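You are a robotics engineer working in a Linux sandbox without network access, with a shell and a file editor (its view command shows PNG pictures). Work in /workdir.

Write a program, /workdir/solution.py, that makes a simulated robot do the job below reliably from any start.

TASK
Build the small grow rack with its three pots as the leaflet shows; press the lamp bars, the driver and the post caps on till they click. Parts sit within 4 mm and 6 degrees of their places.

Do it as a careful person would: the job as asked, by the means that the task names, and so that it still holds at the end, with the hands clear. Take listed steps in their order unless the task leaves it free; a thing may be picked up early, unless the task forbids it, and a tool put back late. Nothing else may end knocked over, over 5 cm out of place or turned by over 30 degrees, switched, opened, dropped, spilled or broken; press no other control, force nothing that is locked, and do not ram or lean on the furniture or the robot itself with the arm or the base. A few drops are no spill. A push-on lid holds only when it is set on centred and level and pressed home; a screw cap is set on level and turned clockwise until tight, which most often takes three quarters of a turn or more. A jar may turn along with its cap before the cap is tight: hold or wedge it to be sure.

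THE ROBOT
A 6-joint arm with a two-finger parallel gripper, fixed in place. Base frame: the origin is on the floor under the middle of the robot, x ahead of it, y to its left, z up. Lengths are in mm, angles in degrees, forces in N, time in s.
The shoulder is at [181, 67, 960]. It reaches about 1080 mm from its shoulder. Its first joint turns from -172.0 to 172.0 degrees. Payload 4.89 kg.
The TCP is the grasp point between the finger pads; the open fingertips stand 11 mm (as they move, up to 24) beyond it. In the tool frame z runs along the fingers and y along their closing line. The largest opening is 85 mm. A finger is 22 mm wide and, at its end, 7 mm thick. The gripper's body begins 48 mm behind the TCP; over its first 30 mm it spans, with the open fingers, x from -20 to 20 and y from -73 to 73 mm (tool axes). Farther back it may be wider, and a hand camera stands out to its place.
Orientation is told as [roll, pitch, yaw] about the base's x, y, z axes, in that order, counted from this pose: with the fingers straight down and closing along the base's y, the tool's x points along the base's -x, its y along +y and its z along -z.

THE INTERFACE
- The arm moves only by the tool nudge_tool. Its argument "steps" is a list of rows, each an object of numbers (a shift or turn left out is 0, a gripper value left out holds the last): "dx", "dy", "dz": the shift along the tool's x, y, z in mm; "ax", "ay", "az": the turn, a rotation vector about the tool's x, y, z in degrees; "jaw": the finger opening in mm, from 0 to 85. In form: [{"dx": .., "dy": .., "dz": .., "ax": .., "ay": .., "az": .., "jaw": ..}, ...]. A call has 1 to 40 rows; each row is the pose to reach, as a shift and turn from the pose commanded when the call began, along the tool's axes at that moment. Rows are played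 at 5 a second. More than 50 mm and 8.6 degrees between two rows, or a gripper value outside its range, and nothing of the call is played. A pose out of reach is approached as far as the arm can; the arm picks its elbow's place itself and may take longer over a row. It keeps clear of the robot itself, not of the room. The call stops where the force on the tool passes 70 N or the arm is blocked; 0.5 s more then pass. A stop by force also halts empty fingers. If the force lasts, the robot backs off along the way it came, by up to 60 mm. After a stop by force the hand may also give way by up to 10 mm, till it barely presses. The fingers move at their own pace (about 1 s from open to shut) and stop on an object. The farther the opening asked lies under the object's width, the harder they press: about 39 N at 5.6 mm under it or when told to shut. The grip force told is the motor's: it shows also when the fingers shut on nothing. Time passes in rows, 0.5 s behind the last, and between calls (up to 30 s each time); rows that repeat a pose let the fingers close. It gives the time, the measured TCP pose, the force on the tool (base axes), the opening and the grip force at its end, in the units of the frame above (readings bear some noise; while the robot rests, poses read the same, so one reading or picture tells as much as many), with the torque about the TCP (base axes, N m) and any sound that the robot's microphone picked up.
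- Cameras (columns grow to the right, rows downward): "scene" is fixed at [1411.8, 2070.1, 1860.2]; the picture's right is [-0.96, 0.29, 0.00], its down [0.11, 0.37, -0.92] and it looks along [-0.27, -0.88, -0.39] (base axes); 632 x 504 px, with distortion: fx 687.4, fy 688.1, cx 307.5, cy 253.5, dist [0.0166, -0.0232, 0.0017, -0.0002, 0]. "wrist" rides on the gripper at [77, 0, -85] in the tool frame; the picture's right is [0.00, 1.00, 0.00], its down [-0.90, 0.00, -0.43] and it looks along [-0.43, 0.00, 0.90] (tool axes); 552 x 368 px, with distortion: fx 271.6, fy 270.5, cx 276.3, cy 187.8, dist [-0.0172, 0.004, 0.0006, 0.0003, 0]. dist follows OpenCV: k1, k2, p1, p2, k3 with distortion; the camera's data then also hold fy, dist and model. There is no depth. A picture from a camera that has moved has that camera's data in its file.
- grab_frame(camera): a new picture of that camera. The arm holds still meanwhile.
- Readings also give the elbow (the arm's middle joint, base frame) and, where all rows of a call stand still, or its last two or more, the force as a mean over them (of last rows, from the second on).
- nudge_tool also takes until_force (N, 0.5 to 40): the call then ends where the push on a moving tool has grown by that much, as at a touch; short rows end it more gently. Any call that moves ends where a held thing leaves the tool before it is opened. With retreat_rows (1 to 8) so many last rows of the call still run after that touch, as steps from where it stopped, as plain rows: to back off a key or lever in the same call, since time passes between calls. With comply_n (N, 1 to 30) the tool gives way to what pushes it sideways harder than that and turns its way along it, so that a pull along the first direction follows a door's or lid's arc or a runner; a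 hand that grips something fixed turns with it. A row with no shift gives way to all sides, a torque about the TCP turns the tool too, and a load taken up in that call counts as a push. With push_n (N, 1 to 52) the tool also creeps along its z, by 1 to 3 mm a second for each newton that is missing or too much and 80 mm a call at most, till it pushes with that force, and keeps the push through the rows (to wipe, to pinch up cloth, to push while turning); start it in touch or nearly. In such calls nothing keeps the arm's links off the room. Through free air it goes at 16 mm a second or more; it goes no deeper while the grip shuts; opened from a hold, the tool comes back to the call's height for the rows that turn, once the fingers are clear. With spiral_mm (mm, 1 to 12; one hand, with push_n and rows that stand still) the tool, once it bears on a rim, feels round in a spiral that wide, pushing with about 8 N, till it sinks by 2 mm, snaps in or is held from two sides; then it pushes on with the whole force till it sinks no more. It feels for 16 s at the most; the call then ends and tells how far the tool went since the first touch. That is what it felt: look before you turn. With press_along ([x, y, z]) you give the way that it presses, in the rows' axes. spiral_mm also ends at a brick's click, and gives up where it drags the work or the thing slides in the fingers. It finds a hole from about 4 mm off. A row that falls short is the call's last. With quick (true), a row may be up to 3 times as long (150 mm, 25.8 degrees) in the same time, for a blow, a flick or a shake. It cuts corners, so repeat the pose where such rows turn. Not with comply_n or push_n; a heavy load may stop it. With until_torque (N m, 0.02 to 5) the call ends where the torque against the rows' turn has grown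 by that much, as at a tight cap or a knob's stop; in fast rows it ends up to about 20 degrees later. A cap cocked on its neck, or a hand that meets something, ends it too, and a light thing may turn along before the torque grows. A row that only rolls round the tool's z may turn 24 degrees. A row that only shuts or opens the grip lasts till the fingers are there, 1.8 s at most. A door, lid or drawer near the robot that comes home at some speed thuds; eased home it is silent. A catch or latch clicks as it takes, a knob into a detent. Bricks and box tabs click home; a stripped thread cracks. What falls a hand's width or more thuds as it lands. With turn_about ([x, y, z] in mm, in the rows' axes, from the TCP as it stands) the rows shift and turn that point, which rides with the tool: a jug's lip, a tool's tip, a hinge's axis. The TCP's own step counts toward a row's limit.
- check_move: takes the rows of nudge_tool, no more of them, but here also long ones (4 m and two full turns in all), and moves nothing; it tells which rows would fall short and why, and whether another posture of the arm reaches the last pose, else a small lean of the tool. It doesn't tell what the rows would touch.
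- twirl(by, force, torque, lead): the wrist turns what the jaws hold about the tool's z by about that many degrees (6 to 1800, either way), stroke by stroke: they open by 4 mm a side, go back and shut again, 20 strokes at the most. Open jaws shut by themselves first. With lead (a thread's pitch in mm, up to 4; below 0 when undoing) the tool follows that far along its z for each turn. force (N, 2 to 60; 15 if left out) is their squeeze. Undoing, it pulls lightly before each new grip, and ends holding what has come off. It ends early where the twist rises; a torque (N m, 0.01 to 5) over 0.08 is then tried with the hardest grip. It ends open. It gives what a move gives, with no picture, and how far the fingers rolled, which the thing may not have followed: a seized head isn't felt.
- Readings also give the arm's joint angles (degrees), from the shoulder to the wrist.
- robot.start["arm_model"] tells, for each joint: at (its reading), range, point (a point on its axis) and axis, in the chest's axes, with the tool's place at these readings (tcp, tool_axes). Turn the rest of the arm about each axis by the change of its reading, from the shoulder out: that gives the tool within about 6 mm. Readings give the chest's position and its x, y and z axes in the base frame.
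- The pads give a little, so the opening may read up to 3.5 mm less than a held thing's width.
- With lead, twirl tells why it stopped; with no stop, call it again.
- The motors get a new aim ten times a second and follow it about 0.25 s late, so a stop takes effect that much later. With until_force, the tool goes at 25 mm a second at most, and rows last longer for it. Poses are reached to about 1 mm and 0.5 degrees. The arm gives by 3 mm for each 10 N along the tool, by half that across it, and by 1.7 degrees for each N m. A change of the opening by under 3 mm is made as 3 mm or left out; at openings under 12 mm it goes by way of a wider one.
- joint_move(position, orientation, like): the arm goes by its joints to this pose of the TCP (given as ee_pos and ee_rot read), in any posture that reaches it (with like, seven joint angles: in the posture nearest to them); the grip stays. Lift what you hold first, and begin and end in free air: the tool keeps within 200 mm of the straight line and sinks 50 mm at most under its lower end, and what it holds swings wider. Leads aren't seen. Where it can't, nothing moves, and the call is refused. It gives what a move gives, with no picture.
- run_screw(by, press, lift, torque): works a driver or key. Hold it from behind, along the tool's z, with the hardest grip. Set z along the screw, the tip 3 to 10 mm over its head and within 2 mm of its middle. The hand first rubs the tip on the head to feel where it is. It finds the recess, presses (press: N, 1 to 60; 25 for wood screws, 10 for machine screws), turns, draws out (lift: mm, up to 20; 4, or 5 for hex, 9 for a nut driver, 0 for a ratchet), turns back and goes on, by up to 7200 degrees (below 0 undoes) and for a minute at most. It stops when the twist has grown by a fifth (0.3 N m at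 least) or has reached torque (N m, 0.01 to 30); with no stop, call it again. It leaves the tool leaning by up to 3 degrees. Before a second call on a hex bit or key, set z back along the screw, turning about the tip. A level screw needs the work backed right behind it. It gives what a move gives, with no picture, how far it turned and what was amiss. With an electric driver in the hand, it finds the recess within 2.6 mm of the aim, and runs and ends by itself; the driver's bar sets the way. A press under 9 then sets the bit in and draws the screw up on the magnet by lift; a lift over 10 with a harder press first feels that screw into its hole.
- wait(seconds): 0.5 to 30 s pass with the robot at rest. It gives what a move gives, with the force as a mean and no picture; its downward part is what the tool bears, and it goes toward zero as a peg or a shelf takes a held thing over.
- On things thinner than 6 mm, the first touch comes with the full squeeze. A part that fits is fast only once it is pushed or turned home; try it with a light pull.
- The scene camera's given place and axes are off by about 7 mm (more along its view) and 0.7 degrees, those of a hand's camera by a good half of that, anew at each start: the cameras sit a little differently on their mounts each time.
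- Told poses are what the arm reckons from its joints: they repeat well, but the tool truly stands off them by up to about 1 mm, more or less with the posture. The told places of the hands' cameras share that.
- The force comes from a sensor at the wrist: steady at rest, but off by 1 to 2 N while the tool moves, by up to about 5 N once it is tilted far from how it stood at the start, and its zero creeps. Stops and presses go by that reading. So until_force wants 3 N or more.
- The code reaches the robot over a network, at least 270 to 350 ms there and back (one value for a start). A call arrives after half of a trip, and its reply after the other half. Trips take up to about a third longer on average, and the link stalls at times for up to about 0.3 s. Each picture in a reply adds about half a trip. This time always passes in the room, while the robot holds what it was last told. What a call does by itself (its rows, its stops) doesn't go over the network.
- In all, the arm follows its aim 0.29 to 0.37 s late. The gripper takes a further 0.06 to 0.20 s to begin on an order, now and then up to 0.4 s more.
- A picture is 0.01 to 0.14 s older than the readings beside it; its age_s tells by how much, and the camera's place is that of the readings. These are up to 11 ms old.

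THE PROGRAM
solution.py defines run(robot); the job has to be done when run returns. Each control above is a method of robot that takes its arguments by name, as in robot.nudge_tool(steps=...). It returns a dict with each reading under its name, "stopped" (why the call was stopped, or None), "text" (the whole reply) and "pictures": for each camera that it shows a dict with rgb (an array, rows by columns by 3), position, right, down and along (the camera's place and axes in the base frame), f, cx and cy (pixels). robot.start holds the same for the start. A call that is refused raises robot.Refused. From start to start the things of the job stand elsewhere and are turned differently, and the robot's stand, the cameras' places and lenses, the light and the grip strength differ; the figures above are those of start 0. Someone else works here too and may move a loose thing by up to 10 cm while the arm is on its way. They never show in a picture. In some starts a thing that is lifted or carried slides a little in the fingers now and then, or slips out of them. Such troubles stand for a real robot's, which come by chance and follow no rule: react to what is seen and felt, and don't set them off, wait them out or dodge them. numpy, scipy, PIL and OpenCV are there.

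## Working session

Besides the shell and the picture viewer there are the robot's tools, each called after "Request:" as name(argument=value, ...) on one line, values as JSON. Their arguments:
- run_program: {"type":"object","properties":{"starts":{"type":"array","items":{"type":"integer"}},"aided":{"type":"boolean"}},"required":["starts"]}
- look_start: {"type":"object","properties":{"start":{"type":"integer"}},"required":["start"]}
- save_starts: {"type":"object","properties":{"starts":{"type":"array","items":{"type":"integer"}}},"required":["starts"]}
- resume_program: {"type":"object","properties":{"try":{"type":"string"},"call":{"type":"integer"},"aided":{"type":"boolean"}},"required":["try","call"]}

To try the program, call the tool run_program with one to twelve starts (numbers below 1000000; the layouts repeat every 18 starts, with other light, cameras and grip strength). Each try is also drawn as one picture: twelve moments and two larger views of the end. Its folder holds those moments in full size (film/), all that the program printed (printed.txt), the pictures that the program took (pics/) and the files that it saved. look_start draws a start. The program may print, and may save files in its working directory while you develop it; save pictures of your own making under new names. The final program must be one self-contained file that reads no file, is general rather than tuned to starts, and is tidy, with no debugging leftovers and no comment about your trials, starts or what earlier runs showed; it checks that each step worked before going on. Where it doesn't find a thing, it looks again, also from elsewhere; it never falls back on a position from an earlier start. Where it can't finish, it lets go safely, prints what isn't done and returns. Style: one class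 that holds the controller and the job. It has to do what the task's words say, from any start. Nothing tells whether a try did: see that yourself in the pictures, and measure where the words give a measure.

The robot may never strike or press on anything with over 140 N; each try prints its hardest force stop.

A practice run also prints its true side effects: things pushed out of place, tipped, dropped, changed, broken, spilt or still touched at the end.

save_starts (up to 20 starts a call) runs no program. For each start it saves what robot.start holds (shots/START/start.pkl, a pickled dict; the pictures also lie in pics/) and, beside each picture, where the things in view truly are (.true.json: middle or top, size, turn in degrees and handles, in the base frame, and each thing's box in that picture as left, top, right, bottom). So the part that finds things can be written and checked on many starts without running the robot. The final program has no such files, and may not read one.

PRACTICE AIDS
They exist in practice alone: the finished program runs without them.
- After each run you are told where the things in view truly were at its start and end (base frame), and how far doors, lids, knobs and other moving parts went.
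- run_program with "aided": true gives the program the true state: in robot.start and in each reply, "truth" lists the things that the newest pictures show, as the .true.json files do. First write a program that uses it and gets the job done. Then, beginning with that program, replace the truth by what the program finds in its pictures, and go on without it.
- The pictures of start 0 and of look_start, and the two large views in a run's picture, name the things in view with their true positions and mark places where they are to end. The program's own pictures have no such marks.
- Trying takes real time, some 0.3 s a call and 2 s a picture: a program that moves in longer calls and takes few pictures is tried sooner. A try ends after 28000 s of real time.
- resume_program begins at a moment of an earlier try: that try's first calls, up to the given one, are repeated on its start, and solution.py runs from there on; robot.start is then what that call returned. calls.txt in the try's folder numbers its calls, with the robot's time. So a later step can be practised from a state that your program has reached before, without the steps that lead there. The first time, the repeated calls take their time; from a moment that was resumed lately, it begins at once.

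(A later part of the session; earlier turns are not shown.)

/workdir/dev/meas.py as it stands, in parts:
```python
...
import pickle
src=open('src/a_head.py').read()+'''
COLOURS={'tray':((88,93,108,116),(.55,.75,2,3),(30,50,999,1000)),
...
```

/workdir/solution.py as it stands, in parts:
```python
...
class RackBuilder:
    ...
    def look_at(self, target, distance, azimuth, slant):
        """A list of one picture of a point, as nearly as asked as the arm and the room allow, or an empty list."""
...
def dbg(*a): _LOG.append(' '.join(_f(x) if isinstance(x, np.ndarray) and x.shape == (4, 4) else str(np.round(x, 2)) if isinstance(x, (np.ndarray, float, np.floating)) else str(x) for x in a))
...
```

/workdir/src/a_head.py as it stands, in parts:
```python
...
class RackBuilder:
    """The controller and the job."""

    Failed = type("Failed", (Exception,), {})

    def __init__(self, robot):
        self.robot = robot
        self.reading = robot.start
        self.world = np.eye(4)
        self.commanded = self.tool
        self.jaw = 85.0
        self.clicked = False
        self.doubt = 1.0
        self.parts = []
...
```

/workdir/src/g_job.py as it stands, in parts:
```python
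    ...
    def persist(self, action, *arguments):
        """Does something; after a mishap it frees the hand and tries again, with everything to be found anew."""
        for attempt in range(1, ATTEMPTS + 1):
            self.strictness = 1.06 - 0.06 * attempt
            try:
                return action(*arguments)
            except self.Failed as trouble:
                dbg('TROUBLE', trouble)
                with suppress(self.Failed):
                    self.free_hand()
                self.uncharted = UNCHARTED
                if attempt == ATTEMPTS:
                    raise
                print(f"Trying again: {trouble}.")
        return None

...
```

```bash
cd /workdir; cat src/c_vision.py src/d_setup.py
```

```text
    # ---------------------------------------------------------------- pictures

    @staticmethod
    def camera_pose(picture):
        pose = shift(*picture["position"])
        pose[:3, :3] = Rotation.from_matrix(np.c_[picture["right"], picture["down"], picture["along"]]).as_matrix()
        return pose

    def snap(self):
        reply = self.call(self.robot.grab_frame, camera="wrist")
        return self.make_view(reply["pictures"]["wrist"], self.reading["width"])

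    def make_view(self, picture, opening):
        """An undistorted wrist picture with its camera and a mask of what the fingers leave free."""
        lens = np.array([[picture["f"], 0, picture["cx"]], [0, picture.get("fy", picture["f"]), picture["cy"]],
                         [0, 0, 1]])
        size = picture["rgb"].shape[1::-1]
        maps = cv2.initUndistortRectifyMap(lens, np.array(picture.get("dist", [0] * 5), float), None, lens, size,
                                           cv2.CV_32FC1)
        rgb = cv2.remap(picture["rgb"].astype(np.float32), *maps, cv2.INTER_CUBIC, borderMode=cv2.BORDER_REPLICATE)
        view = SimpleNamespace(raw=cv2.GaussianBlur(rgb, (0, 0), 0.6), lens=lens, size=size,
                               told=self.camera_pose(picture), opening=opening, news=None)
        self.develop(view)
        return view

    def develop(self, view):
        """Applies the present white balance and camera calibration to a view."""
        view.pose = self.world @ view.told @ self.mount_error
        view.tool = self.world @ view.told @ inverse(self.mount)
        view.rgb = np.clip(view.raw * self.gain, 0, 255 * self.gain.min()).astype(np.float32)
        view.hsv = cv2.cvtColor(view.rgb, cv2.COLOR_RGB2HSV)
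        view.hsv[..., 0] = (view.hsv[..., 0] + 20) % 360 - 20
        view.colours = {}
        fingers = self.paint(view, view.tool, finger_solids(view.opening))
        view.free = 1 - cv2.dilate(fingers, np.ones((self.finger_margin,) * 2, np.uint8)).astype(np.float32)

    @staticmethod
    def project(view, points, camera=None):
        local = apply(inverse(view.pose if camera is None else camera), points)
        return (local[..., :2] / np.maximum(local[..., 2:], 5.0)) * view.lens[[0, 1], [0, 1]] + view.lens[:2, 2]

    @staticmethod
    def drop(view, pixels, z):
        """Where the rays of these pixels meet the level plane at height z."""
        flat = (np.asarray(pixels, float) - view.lens[:2, 2]) / view.lens[[0, 1], [0, 1]]
        rays = np.concatenate([flat, np.ones_like(flat[..., :1])], -1) @ view.pose[:3, :3].T
        return view.pose[:3, 3] + rays * (z - view.pose[2, 3]) / np.minimum(rays[..., 2:], -1e-3)

    @staticmethod
    def sample(image, pixels):
        pixels = np.asarray(pixels, np.float32)
        return cv2.remap(image, pixels[..., 0], pixels[..., 1], cv2.INTER_LINEAR)

    def paint(self, view, pose, solids):
        """The silhouette of convex solids."""
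        mask = np.zeros(view.size[::-1], np.uint8)
        for solid in solids:
            pixels = np.clip(self.project(view, apply(pose, solid)), -4000, 4000)
            cv2.fillConvexPoly(mask, cv2.convexHull(np.round(pixels * 8).astype(np.int32)), 1, shift=3)
        return mask

    def colour(self, view, name):
        """How well each pixel fits a colour, from 0 to 1. Chrome is whatever stands out from the ground round it."""
        if name in view.colours:
            return view.colours[name]
        fit = np.ones(view.size[::-1], np.float32)
        if name == "chrome":
            mat, value = self.colour(view, "mat"), view.hsv[..., 2].clip(0, 255)
            mat_round, value_round = (cv2.medianBlur(image.astype(np.uint8), 45) for image in (255 * mat, value))
            contrast = ramp(abs(np.log((value + 12) / (value_round + 12.0))), 0.2, 0.4)
            contrast = cv2.morphologyEx(contrast.astype(np.float32), cv2.MORPH_CLOSE, np.ones((5, 5), np.uint8))
            fit *= (1 - mat) * np.maximum(mat_round / 255, contrast)
        for channel, limits in zip(cv2.split(view.hsv), COLOURS.get(name, ())):
            if limits:
                fit *= ramp(channel, *limits[:2]) * ramp(channel, *limits[:1:-1])
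        return view.colours.setdefault(name, fit)

    # ---------------------------------------------------------------- fitting shapes to pictures

    @staticmethod
    def stands(shape, pose):
        """Whether this is an upright post, which mirrors its surroundings and so has no colour of its own."""
        return shape is SHAPES["post"] and pose[2, 2] > 0.9

    def outline(self, view, pose, shape):
        """Points on a shape's edges in its own frame, their normals in the picture, and their signs.

        The sign 2 marks the silhouette of the shape's colour; its normals point outwards. Of a lying post only a
        band along its top is seen, as its flanks mirror the ground.
        """
        solids = shape.solids
        if shape.colour == "chrome" and not self.stands(shape, pose):
            solids = [solids[0] * [0.72, 0.72, 1] + 2.2 * pose[2, :3], *solids[1:]]
        pixels = [self.project(view, apply(pose, solid)).astype(np.float32) for solid in solids]
        hulls = [cv2.convexHull(p, returnPoints=False)[:, 0] for p in pixels]
        rows = []
        for i, (solid, p, a) in enumerate(zip(solids, pixels, hulls)):
            b = np.roll(a, -1)
            sides = p[b] - p[a]
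            lengths = np.linalg.norm(sides, axis=1) + 1e-6
            ends = np.cumsum(lengths)
            count = int(np.clip(ends[-1] / 4, 6, 120))
            along = (np.arange(count) + 0.5) * ends[-1] / count
            k = np.searchsorted(ends, along)
            rest = ((ends[k] - along) / lengths[k])[:, None]
            points = solid[a[k]] * rest + solid[b[k]] * (1 - rest)
            normals = sides[k, ::-1] * [1, -1] / lengths[k, None]
            outside = self.project(view, apply(pose, points)) + normals
            keep = np.ones(count, bool)
            for j, other in enumerate(pixels):
                if j != i and (other.min(0) < p.max(0) + 2).all() and (other.max(0) > p.min(0) - 2).all():
                    keep &= [cv2.pointPolygonTest(other[hulls[j]], tuple(q), False) < 0 for q in outside]
            rows.append(np.c_[points, normals, np.full(count, 0 if self.stands(shape, pose) else 2)][keep])
        edges = shape.edges + [rim for normal, rim in shape.lids if pose[2, :3] @ normal > 0.8]
        if edges:
            edges = np.vstack(edges)
            points = edges[:, :3]
            step = self.project(view, apply(pose, points + edges[:, 3:6])) - self.project(view, apply(pose, points))
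            normals = step[:, ::-1] * [-1, 1] / (np.linalg.norm(step, axis=1, keepdims=True) + 1e-6)
            rows.append(np.c_[points, normals, edges[:, 6]])
        rows = np.vstack(rows)
        return rows[:, :3], rows[:, 3:5], rows[:, 5]

    def match_edges(self, view, pose, shape, reach, screens, lenient):
        """Seeks each visible edge point along its normal: points, normals, pixels found and weights."""
        points, normals, signs = self.outline(view, pose, shape)
        pixels = self.project(view, apply(pose, points))
        seen = self.sample(view.free, pixels[:, None] + normals[:, None] * [[-2], [2]]).min(1) > 0.9
        if shape.veil:
            seen &= ~self.hidden(points, apply(inverse(pose), view.pose[:3, 3]), shape.veil)
        if screens:
            seen &= ~self.hidden(apply(pose, points), view.pose[:3, 3], screens)
        points, normals, signs, pixels = points[seen], normals[seen], signs[seen, None], pixels[seen]
        if not seen.any():
            return points, normals, pixels, np.zeros(0)
        steps = np.arange(-reach - 2, reach + 2.1, 0.5)
        lines = pixels[:, None] + normals[:, None] * steps[:, None]
        rgb = self.sample(view.rgb, lines)
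        change = rgb[:, 3:-5] - rgb[:, 5:-3]
        slope = np.linalg.norm(change, axis=2)
        fit = self.sample(self.colour(view, shape.colour), lines)
        kind = np.where(signs == 2, np.clip(fit[:, :-8] - fit[:, 8:], 0.45 * lenient, 1), signs * change.sum(2) >= 0)
        peak = np.pad((slope[:, 1:-1] >= slope[:, :-2]) & (slope[:, 1:-1] >= slope[:, 2:]), ((0, 0), (1, 1)))
        strength = kind * peak * ramp(slope, 3, 30) ** 0.5 * (self.sample(view.free, lines)[:, 4:-4] > 0.9)
        best = np.argmax(strength * slope ** 0.3 / (1 + (steps[4:-4] / reach) ** 2), 1).clip(1, slope.shape[1] - 2)
        rows = np.arange(len(best))
        before, at, after = (slope[rows, best + k] for k in (-1, 0, 1))
        offset = steps[4 + best] + np.clip(0.25 * (after - before) / (2 * at - before - after + 1e-6), -0.5, 0.5)
        return points, normals, pixels + normals * offset[:, None], strength[rows, best]

    def adjust(self, views, shape, model, spread, reaches, screens=None, lenient=False):
        """Fits the numbers of a model to the edges in the views; gives them and the share of edges met.

        model(numbers, view) gives the shape's pose and the camera's; spread is each number's prior deviation.
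        screens are obstacles that may hide edges. If lenient, edges of the wrong colour count too.
        """
        spread = np.array(spread, float)
        numbers = np.zeros(len(spread))

        def misses(values, found):
            out = []
            for view, (points, normals, pixels, _) in zip(views, found):
                pose, camera = model(values * spread, view)
                points = apply(pose, points)
                closeness = np.minimum(1.0, np.linalg.norm(points - camera[:3, 3], axis=1) / 180)
                out.append(closeness * np.sum((self.project(view, points, camera) - pixels) * normals, 1))
            return np.concatenate(out)

        for reach in reaches:
            found = []
            for view in views:
                pose, camera = model(numbers * spread, view)
                found.append(self.match_edges(view, view.pose @ inverse(camera) @ pose, shape, reach, screens, lenient))
            strength = np.concatenate([[]] + [f[3] for f in found])
            if strength.sum() < 3:
                return numbers * spread, 0.0
            miss = misses(numbers, found)
            slopes = np.array([misses(numbers + step, found) - miss for step in np.eye(len(spread)) * 0.01]).T * 100
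            change = np.zeros(len(spread))
            for scale in np.geomspace(reach, max(0.5, reach / 5), 6):
                weight = strength / (1 + ((miss + slopes @ change) / scale) ** 2) / max(1.0, scale)
                change = -np.linalg.solve(slopes.T @ (slopes * weight[:, None]) + np.eye(len(spread)),
                                          slopes.T @ (weight * miss) + numbers)
            numbers += change
        met = ramp(strength, 0.1, 0.5) * ramp(abs(miss + slopes @ change), 2.0, 0.7)
        return numbers * spread, met.mean()

    def fit(self, views, shape, pose, spread, reaches=(6, 4, 3, 3), axes=None, lenient=False):
        """Refines a pose; spread is for the shifts along and the turns about the axes (the world's by default)."""
        pivot = np.eye(4) if axes is None else axes.copy()
        pivot[:3, 3] = apply(pose, shape.middle)
        rest = inverse(pivot) @ pose

        def moved(numbers):
            return pivot @ shift(*numbers[:3]) @ turn(numbers[3:]) @ rest

        itself = [part for part in self.parts if part.shape is shape
                  and np.linalg.norm(apply(part.pose, shape.middle) - pivot[:3, 3]) < 15]
        in_the_open = axes is not None or shape is SHAPES["base"] and len(self.parts) == 1
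        screens = None if in_the_open else self.obstacles(itself, [])
        numbers, met = self.adjust(views, shape, lambda n, view: (moved(n), view.pose), spread, reaches, screens,
                                   lenient or shape.colour == "chrome")
        return moved(numbers), met

    # ---------------------------------------------------------------- finding the rack, calibrating the camera

    def view_pose(self, target, distance, azimuth, slant):
        """The tool's pose from which the camera looks at a point, heading azimuth and slant off straight down."""
        own_slant = angle(self.mount[:3, 2], Z)
        pose = turn(Z, azimuth) @ turn(Y, own_slant - slant) @ DOWN
        return shift(*(target - apply(pose @ self.mount, distance * Z))) @ pose

    def look_at(self, target, distance, azimuth, slant):
        """A list of one picture of a point, as nearly as asked as the arm and the room allow, or an empty list."""
        obstacles, balls = self.obstacles(), np.vstack([hand_balls(self.reading["width"]), hand_balls(85)])
        options = [(abs(a) * (slant + 4) / 1000 + abs(s) / 10 + abs(d) / 40, distance + d, azimuth + a, slant + s)
                   for a in range(-180, 180, 15) for s in (0, -10, 10, 20, 30) for d in (0, 30, 60, 100, 150, -70)]
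        poses = (self.view_pose(np.array(target, float), *option) for _, *option in sorted(options) if option[0] > 140)
        poses = (pose for pose in poses if self.posture(pose) is not None and self.room(pose, balls, obstacles) >= 20
                 and self.in_sight(target, (pose @ self.mount)[:3, 3]))
        for pose in islice(poses, 8):
            route = self.find_route(pose)
            if route is not None:
                self.move(*route)
                self.set_jaw(85)
                return [self.snap()]
        return []

    def look(self, looks):
        """Pictures for some looks, each of point, distance, heading and slant."""
        views = [view for look in looks for view in self.look_at(*look)]
        if not views:
            raise self.Failed("no place to look from")
        return views

    def in_sight(self, target, eye):
        """Whether nothing stands between the camera and the surroundings of a point."""
        points = target + box(-6, 6, -6, 6, 0, 0)[::2] + 20 * (eye - target) / np.linalg.norm(eye - target)
        near = [part for part in self.parts if np.linalg.norm(apply(part.pose, part.shape.middle) - target) < 25]
        return not self.hidden(points, eye, self.obstacles(near, [])).any()

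    def balance_colours(self, views):
        """Scales the colours so that the mat has its usual one."""
        pixels = np.concatenate([view.raw[view.free > 0] for view in views])
        hue, saturation, value = cv2.cvtColor(np.maximum(pixels[None], 0), cv2.COLOR_RGB2HSV)[0].T
        on_mat = (abs(hue - 215) < 17) & (abs(saturation - 0.4) < 0.2) & (value > 75)
        if on_mat.sum() > 2000:
            self.gain = MAT_COLOUR / np.median(pixels[on_mat], 0)
        for view in views:
            self.develop(view)

    def from_above(self, view, image, area, z, cell):
        """An image of a view laid onto the level plane at z, rows along y, and where that is valid."""
        x, y = np.meshgrid(np.arange(area[0], area[1], cell), np.arange(area[2], area[3], cell))
        pixels = self.project(view, np.dstack([x, y, np.full_like(x, z, float)]))
        return self.sample(image, pixels), self.sample(view.free, pixels) > 0.9

    def spot_base(self, views):
        """The rough pose of the base shelf: a white oblong of its size with the mat round it."""
        area, cell = (-1100, 1100, -1100, 1100), 4
        white, mat = (np.max([np.multiply(*self.from_above(view, self.colour(view, name), area,
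                                                           USUAL_MAT_HEIGHT + 24, cell)) for view in views], 0)
                      for name in ("white", "mat"))
        white = cv2.morphologyEx((white > 0.5).astype(np.uint8), cv2.MORPH_OPEN,
                                 cv2.getStructuringElement(cv2.MORPH_ELLIPSE, (13, 13)))
        for contour in cv2.findContours(white, cv2.RETR_EXTERNAL, cv2.CHAIN_APPROX_SIMPLE)[0]:
            middle, sides, yaw = cv2.minAreaRect(contour)
            round_it = cv2.circle(np.zeros_like(white), tuple(map(int, middle)), 190 // cell, 1, 10)
            if (abs(np.sort(sides) * cell / [118, 245] - 1).max() < 0.25 and mat[round_it > 0].mean() > 0.3
                    and cv2.contourArea(contour) > 0.75 * np.prod(sides)):
                pose = (shift(*(np.array(middle) * cell + area[::2]), USUAL_MAT_HEIGHT)
                        @ turn(Z, yaw + 90 * (sides[1] > sides[0])))
                return pose if pose[:2, 1] @ pose[:2, 3] > 0 else pose @ turn(Z, 180)
        return None

    def find_base(self):
        """Looks about in front of the robot until the base shelf is seen."""
        views, first = [], heading(self.tool[:3, 3])
        for slant, offsets in ((47, (-10, 10, 30)), (55, (50, 20, -10, -40)), (38, (-60, -30, 0, 30, 60, 90))):
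            ahead = shift(480, 0, USUAL_MAT_HEIGHT + 295) @ turn(Y, angle(self.mount[:3, 2], Z) - slant) @ DOWN
            for offset in offsets:
                if self.posture(turn(Z, first + offset) @ ahead) is not None:
                    with suppress(self.Failed):
                        self.move(turn(Z, first + offset) @ ahead)
                views.append(self.snap())
            self.balance_colours(views)
            pose = self.spot_base(views)
            if pose is not None:
                pose, met = self.fit(views, SHAPES["base"], pose, (15, 15, 15, 0.01, 0.01, 4), (14, 10, 6, 4, 3))
                if met > 0.3:
                    return pose
        raise self.Failed("the base shelf is nowhere to be seen")

    def fit_mount(self, views, height_spread):
        """Fits the camera's mount and the base shelf's pose together; the rack's frame follows the latter."""
        def model(numbers, view):
            return shift(*numbers[:3]) @ turn(Z, numbers[3]), view.pose @ shift(*numbers[4:7]) @ turn(numbers[7:])

        numbers, met = self.adjust(views, SHAPES["base"], model, (10, 10, height_spread, 3, 5, 5, 5, 0.6, 0.6, 0.6),
                                   (12, 8, 5, 3, 3, 2))
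        self.world = inverse(shift(*numbers[:3]) @ turn(Z, numbers[3])) @ self.world
        self.mount_error = self.mount_error @ shift(*numbers[4:7]) @ turn(numbers[7:])
        for view in views:
            self.develop(view)
        return met

    def calibrate(self):
        """Sets up the rack's frame and the camera from views all round the base shelf and a touch on it."""
        self.world, self.mount_error = np.eye(4), np.eye(4)
        self.world = inverse(self.find_base())
        views = self.look((24 * Z, *side) for side in (
            (260, 90, 25), (250, 180, 22), (200, 120, 10), (200, 60, 40), (250, 0, 22), (190, 90, 25)))
        self.fit_mount(views, 10)
        self.set_jaw(0)
        above = self.view_pose(np.zeros(3), 100, 90, angle(self.mount[:3, 2], Z))
        above[:3, 3] = 0, 0, 24 + tip_length(0) + 12
        self.travel(above)
        if not self.feel(-22 * Z, 4, 0.6):
            raise self.Failed("the base shelf isn't where it was seen")
        error = self.tool[2, 3] - tip_length(0) - 24
        self.move(shift(z=60) @ self.aim)
        self.world = shift(z=-error) @ self.world
        self.finger_margin = 7
        for view in views:
            self.develop(view)
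        if self.fit_mount(views, 0.2) < 0.5:
            raise self.Failed("the camera can't be calibrated on the base shelf")
```

```bash
cd /workdir; cat src/e_find.py; cat dev/tail.py dev/job.py
```

```text
    # ---------------------------------------------------------------- finding the parts

    def mosaic(self, views, images, z, cell):
        """Images laid onto the bench's plan at height z, each spot taken from the cameras most nearly over it."""
        x, y = np.meshgrid(np.arange(*PLAN[:2], cell), np.arange(*PLAN[2:], cell))
        total, weights = 0.0, 1e-12
        for view, image in zip(views, images):
            laid, valid = self.from_above(view, image, PLAN, z, cell)
            weight = valid / (1 + ((x - view.pose[0, 3]) ** 2 + (y - view.pose[1, 3]) ** 2) / 100 ** 2) ** 4
            total, weights = total + np.atleast_3d(laid) * weight[..., None], weights + weight[..., None]
        return (total / weights).astype(np.float32)

    def spot_long(self, views, shape, cell=2.0):
        """Rough poses of a long part, from how its plan matches the edges that are seen from above."""
        z, by_colour = shape.plan[0, 2], shape.plan_colour
        plan = self.mosaic(views, [self.colour(v, by_colour) if by_colour else v.rgb for v in views], z - 2, cell)
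        slopes = np.atleast_3d(cv2.Sobel(plan, -1, 1, 0) + 1j * cv2.Sobel(plan, -1, 0, 1)) / 8
        field = slopes[..., 0] if by_colour else (slopes ** 2).sum(2)
        field = gaussian_filter(field / (abs(field) + (0.15 if by_colour else 60)), 1.0)
        spectrum = fft2(field.astype(np.complex64), (384, 768))
        best, yaws = np.zeros(field.shape), np.zeros(field.shape)
        for yaw in np.arange(0, 180, 1.5):
            points, along = apply(turn(Z, yaw), shape.plan[:, :3]), apply(turn(Z, yaw), shape.plan[:, 3:6])
            template = np.zeros(spectrum.shape, np.complex64)
            columns, rows = np.round(points[:, :2] / cell).astype(int).T
            np.add.at(template, (rows, columns), (1j * along[:, 0] - along[:, 1]) ** (1 if by_colour else 2))
            score = ifft2(spectrum * fft2(template).conj()).real[:len(field), :field.shape[1]] / len(points)
            best, yaws = np.maximum(best, score), np.where(score > best, yaw, yaws)
        rows, columns = np.nonzero((best == maximum_filter(best, 7)) & (best > 0.12))
        poses = []
        for k in np.argsort(-best[rows, columns])[:40]:
            place = shift(PLAN[0] + cell * columns[k], PLAN[2] + cell * rows[k]) @ turn(Z, yaws[rows[k], columns[k]])
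            poses += [self.lay(shape, place @ attitude) for attitude in shape.attitudes]
        return poses

    def spot_fallen(self, views, shape, cell=4.0):
        """Rough poses of posts that have fallen: the rods in space on which the new edges of all views agree."""
        levels, total, weights = np.arange(-4, shape.height, cell), 0.0, 1.0
        for view in views:
            layers = np.array([self.from_above(view, view.news, WATCHED, z, cell) for z in levels])
            total, weights = total + layers[:, 0] * layers[:, 1], weights + layers[:, 1]
        score, corner = (total / weights).T, np.array([*WATCHED[::2], levels[0]])
        obstacles = self.obstacles(extra=[])
        seeds = np.array(np.unravel_index(np.argsort(-score, None)[:9000], score.shape)).T
        seeds = seeds[self.gaps(np.pad(corner + cell * seeds, ((0, 0), (0, 1))), obstacles) > 3][:2000]
        ways = [np.eye(4)] + [turn(Z, yaw) @ turn(Y, tilt) for yaw in range(0, 180, 4) for tilt in range(34, 147, 4)]
        along = np.linspace(-0.48, 0.48, 22)[:, None, None] * shape.height / cell
        scores = np.array([map_coordinates(score, (seeds + along * way[:3, 2]).T, order=0).mean(1) for way in ways])
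        poses, middles = [], []
        for k in np.argsort(-scores.max(0)):
            middle, way = corner + cell * seeds[k], scores[:, k].argmax()
            if scores[way, k] > 0.45 and all(np.linalg.norm(middle - other) > 10 for other in middles):
                middles.append(middle)
                if way or self.clearance(np.array([[*middle[:2], 12, 6]]), obstacles) > 0:
                    poses.append(shift(*middle) @ ways[way] @ shift(*-shape.middle) if way else shift(*middle[:2]))
        return poses

    def spot_small(self, views, shape):
        """Rough poses of a small part, from the patches of its colour."""
        found = []
        for view in views:
            fit = self.colour(view, shape.colour) * view.free
            mask = cv2.morphologyEx((fit > 0.5).astype(np.uint8), cv2.MORPH_CLOSE, np.ones((5, 5), np.uint8))
            _, _, stats, middles = cv2.connectedComponentsWithStats(mask)
            for pixels, middle in zip(stats[1:, cv2.CC_STAT_AREA], middles[1:]):
                place = self.drop(view, middle, shape.height / 2)
                area = pixels * (np.linalg.norm(place - view.pose[:3, 3]) / view.lens[0, 0]) ** 2
                if shape.area[0] < area < shape.area[1] and self.on_bench(place):
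                    for group in shape.attitudes:
                        poses = [self.lay(shape, shift(*place) @ attitude) for attitude in group]
                        found.append(max((self.slide(view, shape, pose) for pose in poses), key=lambda item: item[0]))
        return [pose for score, pose in sorted(found, key=lambda item: -item[0]) if score > 0.15]

    def slide(self, view, shape, pose):
        """Shifts a pose level to where its silhouette matches the shape's colour best. Gives the match too."""
        middle = apply(pose, shape.middle)
        mask = self.paint(view, pose, shape.solids).astype(np.float32)
        left, top, width, height = cv2.boundingRect(mask.astype(np.uint8))
        if width == 0:
            return 0.0, pose
        pad, reach = 8, max(width, height) // 2
        mask = np.pad(mask[top:top + height, left:left + width], pad)
        kernel = mask - cv2.GaussianBlur(mask, (0, 0), 2.5)
        image = np.pad(self.colour(view, shape.colour), pad + reach)
        scores = cv2.matchTemplate(image[top:top + len(mask) + 2 * reach, left:left + mask.shape[1] + 2 * reach],
                                   kernel, cv2.TM_CCORR) / np.sum(kernel * mask)
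        _, score, _, at = cv2.minMaxLoc(scores)
        return score, shift(*(self.drop(view, self.project(view, middle) + at - reach, middle[2]) - middle)) @ pose

    @staticmethod
    def on_bench(place):
        return BENCH[0] < place[0] < BENCH[1] and BENCH[2] - 5 < place[1] < BENCH[3]

    @staticmethod
    def ground(points):
        """The height of the bench, the mat or the bars' rests under some points."""
        x, y = points[..., 0], points[..., 1]
        on_mat = (MAT[0] < x) & (x < MAT[1]) & (MAT[2] < y) & (y < MAT[3])
        return np.where(on_mat, np.where((abs(abs(x) - 70) < 6) & (abs(y + 157) < 42), 7.0, 0.0), BENCH_LEVEL)

    def set_down(self, shape, pose):
        """A pose moved up or down until the part just bears on what is under it."""
        points = apply(pose, shape.hull)
        return shift(z=np.max(self.ground(points) - points[:, 2])) @ pose

    def lay(self, shape, frame):
        """The pose of a part that bears on the ground, turned like a frame and with its middle over it."""
        return self.set_down(shape, frame @ shift(*-shape.middle))

    def seeing(self, views, points, most=3):
        """The views that show most of some points, the nearest first."""
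        views = [view for view in views if self.sample(view.free, self.project(view, [points])).mean() > 0.5]
        return sorted(views, key=lambda view: np.linalg.norm(view.pose[:3, 3] - points.mean(0)))[:most]

    def vacant(self, shape, pose, without=()):
        """Whether a part could lie there: on the bench, and not inside anything else, which a thin post may graze."""
        gaps = np.sort(self.gaps(np.pad(apply(pose, shape.core), ((0, 0), (0, 1))), self.obstacles(without, [])))
        return self.on_bench(apply(pose, shape.middle)) and gaps[3 * (shape is SHAPES["post"])] > 2

    def candidates(self, views, shape, most, hints, near=None):
        """Poses in which the views show a kind of part and how well they fit, the best first.

        hints are poses in which such a part has been before. If near is given, only poses near that point count.
        """
        revisited = [view for view in views if view.news is not None]
        if revisited and shape is SHAPES["post"]:
            rough = self.spot_fallen(revisited, shape)
            hints, rough = hints + rough[:1], rough[1:]
        else:
            rough = (self.spot_small if shape.area else self.spot_long)(views, shape)
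        fits = []
        for k, pose in enumerate(hints + [pose for pose in rough if self.vacant(shape, pose)]):
            middle = apply(pose, shape.middle)
            known = any(np.linalg.norm(apply(other, shape.hull) - apply(pose, shape.hull), axis=1).max() < 2
                        for other, _ in fits)
            if len(fits) < most + len(hints) and not known and (near is None or np.linalg.norm(middle - near) < 25):
                fits.append(self.weigh(self.seeing(views, apply(pose, shape.core)), shape, pose, k < len(hints)))
        dbg('candidates', *[x for f in sorted(fits, key=lambda item: -item[1])[:most // 6 + 2] for x in f])
        return sorted(fits, key=lambda item: -item[1])

    def weigh(self, views, shape, pose, known):
        """A rough pose fitted to some views, and how well it fits. A post or a known part may be off the ground."""
        if shape is not SHAPES["post"]:
            tilt = 2 if shape.size > 40 else 8
            fitted, met = self.fit(views, shape, pose, (6, 6, 3, tilt, tilt, 6), (7, 4, 3, 3))
            fits = [(fitted, met - self.afloat(shape, fitted) * (pose[2, 3] < 15 or not known))]
            if fits[0][1] < 0.7 and self.strictness < 1:
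                fits += self.leanings(views, shape, pose)
            return max(fits, key=lambda item: item[1])
        if not self.stands(shape, pose):
            fitted, met = self.fit(views, shape, pose, (4, 4, 4, 3, 3, 3), (6, 4, 3))
            return fitted, met + (0.04 if known else -0.06)
        if np.linalg.norm(HOLDER + SOCKETS - pose[:2, 3], axis=1).min() > 3:
            return self.fit(views, shape, pose, (3, 3, 0.01, 0.01, 0.01, 0.01), (5, 4, 3))
        return pose, ramp(self.fit(views, shape, pose, (0.01,) * 6, (3,))[1], 0.25, 0.65)

    def leanings(self, views, shape, pose):
        """Fits near a rough pose for a part that has come to lie on or against something, at any angle."""
        middle, tilt = shift(*apply(pose, shape.middle)), min(40.0, 2400 / shape.size)
        obstacles, fits = self.obstacles(extra=[]), []
        for yaw in heading(pose[:3, 0]) + np.arange(0, 360, 45 if shape.area else 90):
            guess = middle @ shift(z=8) @ turn(apply(turn(Z, yaw), X), tilt) @ inverse(middle) @ pose
            fitted, met = self.fit(views, shape, guess, (12, 12, 12, 25, 25, 25), (20, 12, 8, 5, 3, 3))
            if -6 < self.clearance(carry(fitted, shape.skin), obstacles) < 4:
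                fits.append((fitted, met - 0.15))
        return fits

    @staticmethod
    def rolled(shape, pose, degrees):
        return pose @ shift(*shape.middle) @ turn(X, degrees) @ shift(*-shape.middle)

    def afloat(self, shape, pose):
        """How much it speaks against a pose that the part wouldn't bear on the ground in it."""
        return 0.2 * ramp(abs(self.set_down(shape, pose)[2, 3] - pose[2, 3]), 1, 4.5)

    def detect(self, views, name, hints, strictness=1.0):
        """Adds the parts of a kind that the views show and that aren't known yet."""
        shape, built = SHAPES[name], [part for part in self.parts if part.built_in and part.name != name]
        for pose, met in self.candidates(views, shape, 12 * self.lacking(name), hints) if self.lacking(name) else ():
            letdowns = sum(other is shape and np.linalg.norm(apply(pose, shape.middle) - place) < 20
                           for other, place in self.phantoms)
            if (self.lacking(name) and met > shape.sure * self.strictness * (strictness + 0.25 * letdowns)
                    and self.vacant(shape, pose, built if pose[2, 3] > 15 else ())):
                self.add_part(name, pose)

    def add_part(self, name, pose, built_in=False):
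        self.parts.append(SimpleNamespace(name=name, shape=SHAPES[name], pose=pose, grip=None, built_in=built_in))
        return self.parts[-1]

    def loose(self, name=None):
        return [part for part in self.parts if not part.built_in and name in (None, part.name)]

    def lacking(self, name):
        return PARTS[name] - sum(part.name == name for part in self.parts)

    def forget(self, *parts):
        self.parts = [part for part in self.parts if not any(part is other for other in parts)]

    def survey(self):
        """Looks over the bench unless it is charted, and again from other sides while a part is missing."""
        if not self.uncharted:
            return
        views = self.look([((x, -90, 0), 360, 90, 18) for x in (420, 210, 0, -210, -420)] + [HOLDER_LOOK])
        self.background = self.map_background(views)
        before = self.loose()
        self.forget(*before)
        if self.lacking("post"):
            views += [view for earlier in self.reference for view in self.revisit(earlier)]
        for looks, strictness in zip(((), *FURTHER_LOOKS), (1.2, 1.1, 1.0)):
            if any(self.lacking(name) for name in PARTS):
                views += [view for x, y, azimuth in looks for view in self.look_at((x, y, 0), 320, azimuth, 25)]
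                for name in PARTS:
                    hints = [shift(x, y) for x, y in HOLDER] * (name == "post")
                    self.detect(views, name, hints + [part.pose for part in before if part.name == name], strictness)
        self.uncharted = []
        dbg('parts', *[x for part in self.parts for x in (part.name, part.pose)])

    def revisit(self, earlier):
        """A list of one picture from where an earlier one was taken, with its new edges marked, or an empty list."""
        def edges(view):
            shades = np.log(view.rgb + 25)
            return np.linalg.norm(np.dstack([cv2.Sobel(shades, -1, 1, 0), cv2.Sobel(shades, -1, 0, 1)]), axis=2)

        route = self.find_route(earlier.tool)
        if route is None:
            return []
        self.move(*route)
        view = self.snap()
        pixels = self.project(earlier, self.drop(view, np.dstack(np.meshgrid(*map(np.arange, view.size))), 10))
        growth = edges(view) - 1.2 * self.sample(cv2.dilate(edges(earlier), np.ones((3, 3), np.uint8)), pixels)
        view.news = cv2.morphologyEx(ramp(growth, 0.2, 0.6), cv2.MORPH_CLOSE, np.ones((5, 5), np.uint8))
        return [view]

    def map_background(self, views):
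        """Blocks for the leaflet and the cloth, from where broad white begins behind the mat."""
        cell = 4
        white = self.mosaic(views, [self.colour(view, "white") for view in views], BENCH_LEVEL, cell)[..., 0] > 0.6
        white[:(MAT[3] + 8 - PLAN[2]) // cell] = False
        white = cv2.morphologyEx(white.astype(np.uint8), cv2.MORPH_CLOSE, np.ones((3, 3), np.uint8))
        white = cv2.morphologyEx(white, cv2.MORPH_OPEN, np.ones((5, 9), np.uint8))
        blocks = [block(*BENCH[:2], 250, 440, 0, 330)]
        for column in range(0, white.shape[1], 10):
            rows = np.nonzero(white[:, column:column + 10].any(1))[0]
            if len(rows):
                x, y = PLAN[0] + column * cell, PLAN[2] + rows[0] * cell
                blocks += [block(x, x + 10 * cell, y + back, 440, BENCH_LEVEL, top)
                           for back, top in ((0, 35), (18, 110), (58, 330))]
        return blocks



# ================= development only
import warnings; warnings.simplefilter("ignore", UserWarning)
import pickle as _pk, traceback as _tb, time as _time
_LOG = []; _FITS = []
def _f(T): return f"[{T[0,3]:.1f} {T[1,3]:.1f} {T[2,3]:.1f}|{' '.join('%.1f' % a for a in Rotation.from_matrix(T[:3,:3]).as_euler('xyz', degrees=True))}]"
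def dbg(*a): _LOG.append(' '.join(_f(x) if isinstance(x, np.ndarray) and x.shape == (4, 4) else str(np.round(x, 2)) if isinstance(x, (np.ndarray, float, np.floating)) else str(x) for x in a))
class _Rec:
    def __init__(s, robot): s.r = robot; s.start = robot.start; s.Refused = robot.Refused; s.n = 0; s.b = None; s.views = {}
    def __getattr__(s, name):
        def call(**k):
            r = s.last = getattr(s.r, name)(**k); s.n += 1
            if name == 'grab_frame': dbg(f'  #{s.n} pic')
            elif 'ee_pos' in r:
                s.b.reading = r
                extra = [l.replace("the commanded pose now lies on the row's line, as far along as the tool got", '').replace('the force on the tool changed by as much as was asked', 'FORCE') for l in r['text'].splitlines() if not l.startswith(('t:', 'ee_', 'wrist_f', 'torque', 'width', 'gripper_f', 'joint', 'elbow', 'chest', 'mean', 'joints allow'))]
                dbg(f'  #{s.n} t{r["t"]} n{len(k.get("steps", ()))}', {a: b for a, b in k.items() if a not in ('steps', 'press_along')} or '', s.b.tool @ DOWN, 'w', r['width'], 'g', r['gripper_force'], 'F', s.b.force.round(1), *extra)
            return r
        return call
def run(robot):
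    rec = _Rec(robot); b = rec.b = RackBuilder(rec); t0 = _time.process_time()
    snap, fit = b.snap, b.fit
    def snap2():
        v = snap(); v.n = rec.n; rec.views[v.n] = (v.opening, b.world.copy(), b.mount_error.copy(), b.gain.copy(), [(p.name, p.pose.copy(), p.built_in) for p in b.parts], b.held and (b.held.name, b.held.grip.copy())); return v
    def fit2(views, shape, pose, *a, **k):
        r = fit(views, shape, pose, *a, **k)
        _FITS.append((rec.n, [v.n for v in views], [n for n in SHAPES if SHAPES[n] is shape][0], pose.copy(), r[0].copy(), r[1], a, k)); return r
    b.snap, b.fit = snap2, fit2
    try:
        job(b, rec)
    except Exception:
        dbg(_tb.format_exc()); print(_tb.format_exc()[-300:])
    finally:
        dbg('cpu', _time.process_time() - t0); dbg('WORLD', repr(b.world.tolist()))
        open('log.txt', 'w').write('\n'.join(_LOG))
        _pk.dump(dict(views=rec.views, fits=_FITS, mount=b.mount, links=b.links, world=b.world, background=b.background), open('rec.pkl', 'wb'))
def job(b, rec):
    b.build()
```

```bash
cd /workdir; python3 - <<'E'
import re
p='src/a_head.py'; s=open(p).read()
s=s.replace('''    Failed = type("Failed", (Exception,), {})
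''','''    Failed = type("Failed", (Exception,), {})
    MISHAPS = Failed, ValueError, cv2.error
''')
open(p,'w').write(s)
p='src/g_job.py'; s=open(p).read()
s=s.replace('''            except self.Failed as trouble:
                dbg('TROUBLE', trouble)
                with suppress(self.Failed):''','''            except self.MISHAPS as trouble:
                dbg('TROUBLE', trouble)
                with suppress(*self.MISHAPS):''')
s=s.replace('''                    with suppress(self.Failed):
                        self.persist(self.tidy)''','''                    with suppress(*self.MISHAPS):
                        self.persist(self.tidy)''')
s=s.replace('''        except self.Failed as trouble:
            print(f"Stopped''','''        except self.MISHAPS as trouble:
            print(f"Stopped''')
s=s.replace('''        with suppress(self.Failed):
            self.look_at(100 * Z''','''        with suppress(*self.MISHAPS):
            self.look_at(100 * Z''')
open(p,'w').write(s)
E
dev/build.sh final; wc solution.py; awk 'length>120' solution.py; grep -n "dbg\|open(\|pickle\|truth" solution.py; python3 -m pyflakes solution.py 2>&1 | head; python3 - <<'E'
import ast,re
s=open('/workdir/solution.py').read()
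t=ast.parse(s)
names=[n.name for n in ast.walk(t) if isinstance(n,ast.FunctionDef)]
names+=[x.id for n in t.body if isinstance(n,ast.Assign) for tg in n.targets for x in ast.walk(tg) if isinstance(x,ast.Name)]
names+=[a.asname or a.name for n in t.body if isinstance(n,(ast.Import,ast.ImportFrom)) for a in n.names]
for n in names:
    if len(re.findall(r'\b'+n+r'\b',s))<2: print('unused',n)
E
grep -n "#" solution.py | grep -v -- "-----"; sed -n '/def inspect/,/def orient/p' solution.py
```

```text
 1739 11944 96351 solution.py
python3.13: No module named pyflakes
unused run
unused __init__
364:# Where to try a part that doesn't go in (x, y), and how much higher than expected it may then sit.
370:# Soft limits (none, full, full, none) of hue, saturation and value, once the mat has MAT_COLOUR.
392:# Where to look (x, y, heading of the look) for parts that the first survey has missed.
396:# The area that a post may fall into, and the looks at it that later pictures are compared with.
402:# What stands fast round the rack: bench, mat, post holder, the two rests of the lamp bars, wall shelf.
407:# Where parts may stand as long as they haven't been seen.
    def inspect(self, part):
        """Finds a loose part anew in close pictures."""
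        shape, middle = part.shape, apply(part.pose, part.shape.middle)
        views = self.look_round(shape, part.pose)
        if not self.stands(shape, part.pose):
            views += self.look_at(middle, 140 + 0.3 * shape.size, 110, 0)
        self.forget(part)
        (pose, met), *_ = self.candidates(views, shape, 8, [part.pose], middle)
        if met < shape.sure * self.strictness:
            self.phantoms.append((shape, middle))
            raise self.Failed(f"the {part.name} isn't where it was seen")
        self.parts.append(part)
        part.pose = pose if self.stands(shape, pose) else self.orient(views, shape, pose)
        if angle(part.pose[:3, 2], Z) > 60:
            side = heading(part.pose[:3, 1] if abs(part.pose[2, 1]) < 0.5 else part.pose[:3, 2])
            views += self.look_round(shape, part.pose, side + np.arange(0, 360, 90 if shape.area else 180), 45)
            part.pose = self.orient(views, shape, part.pose)

    def refine(self, views, shape, pose):
        """Fits a loose part's pose closely; one that stands on level ground is taken to stand level."""
        pose, met = self.fit(views, shape, pose, (3, 3, 3, 5, 5, 4), (6, 4, 3, 3))
        level = self.set_down(shape, shift(*pose[:3, 3]) @ turn(Z, heading(pose[:3, 0])))
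        if angle(pose[:3, 2], Z) < 8 and abs(level[2, 3] - pose[2, 3]) < 5:
            level, level_met = self.fit(views, shape, level, (2, 2, 0.3, 0.05, 0.05, 2), (4, 3, 3))
            if level_met > met - 0.06:
                return level, level_met
        return pose, met

    def orient(self, views, shape, pose):
```

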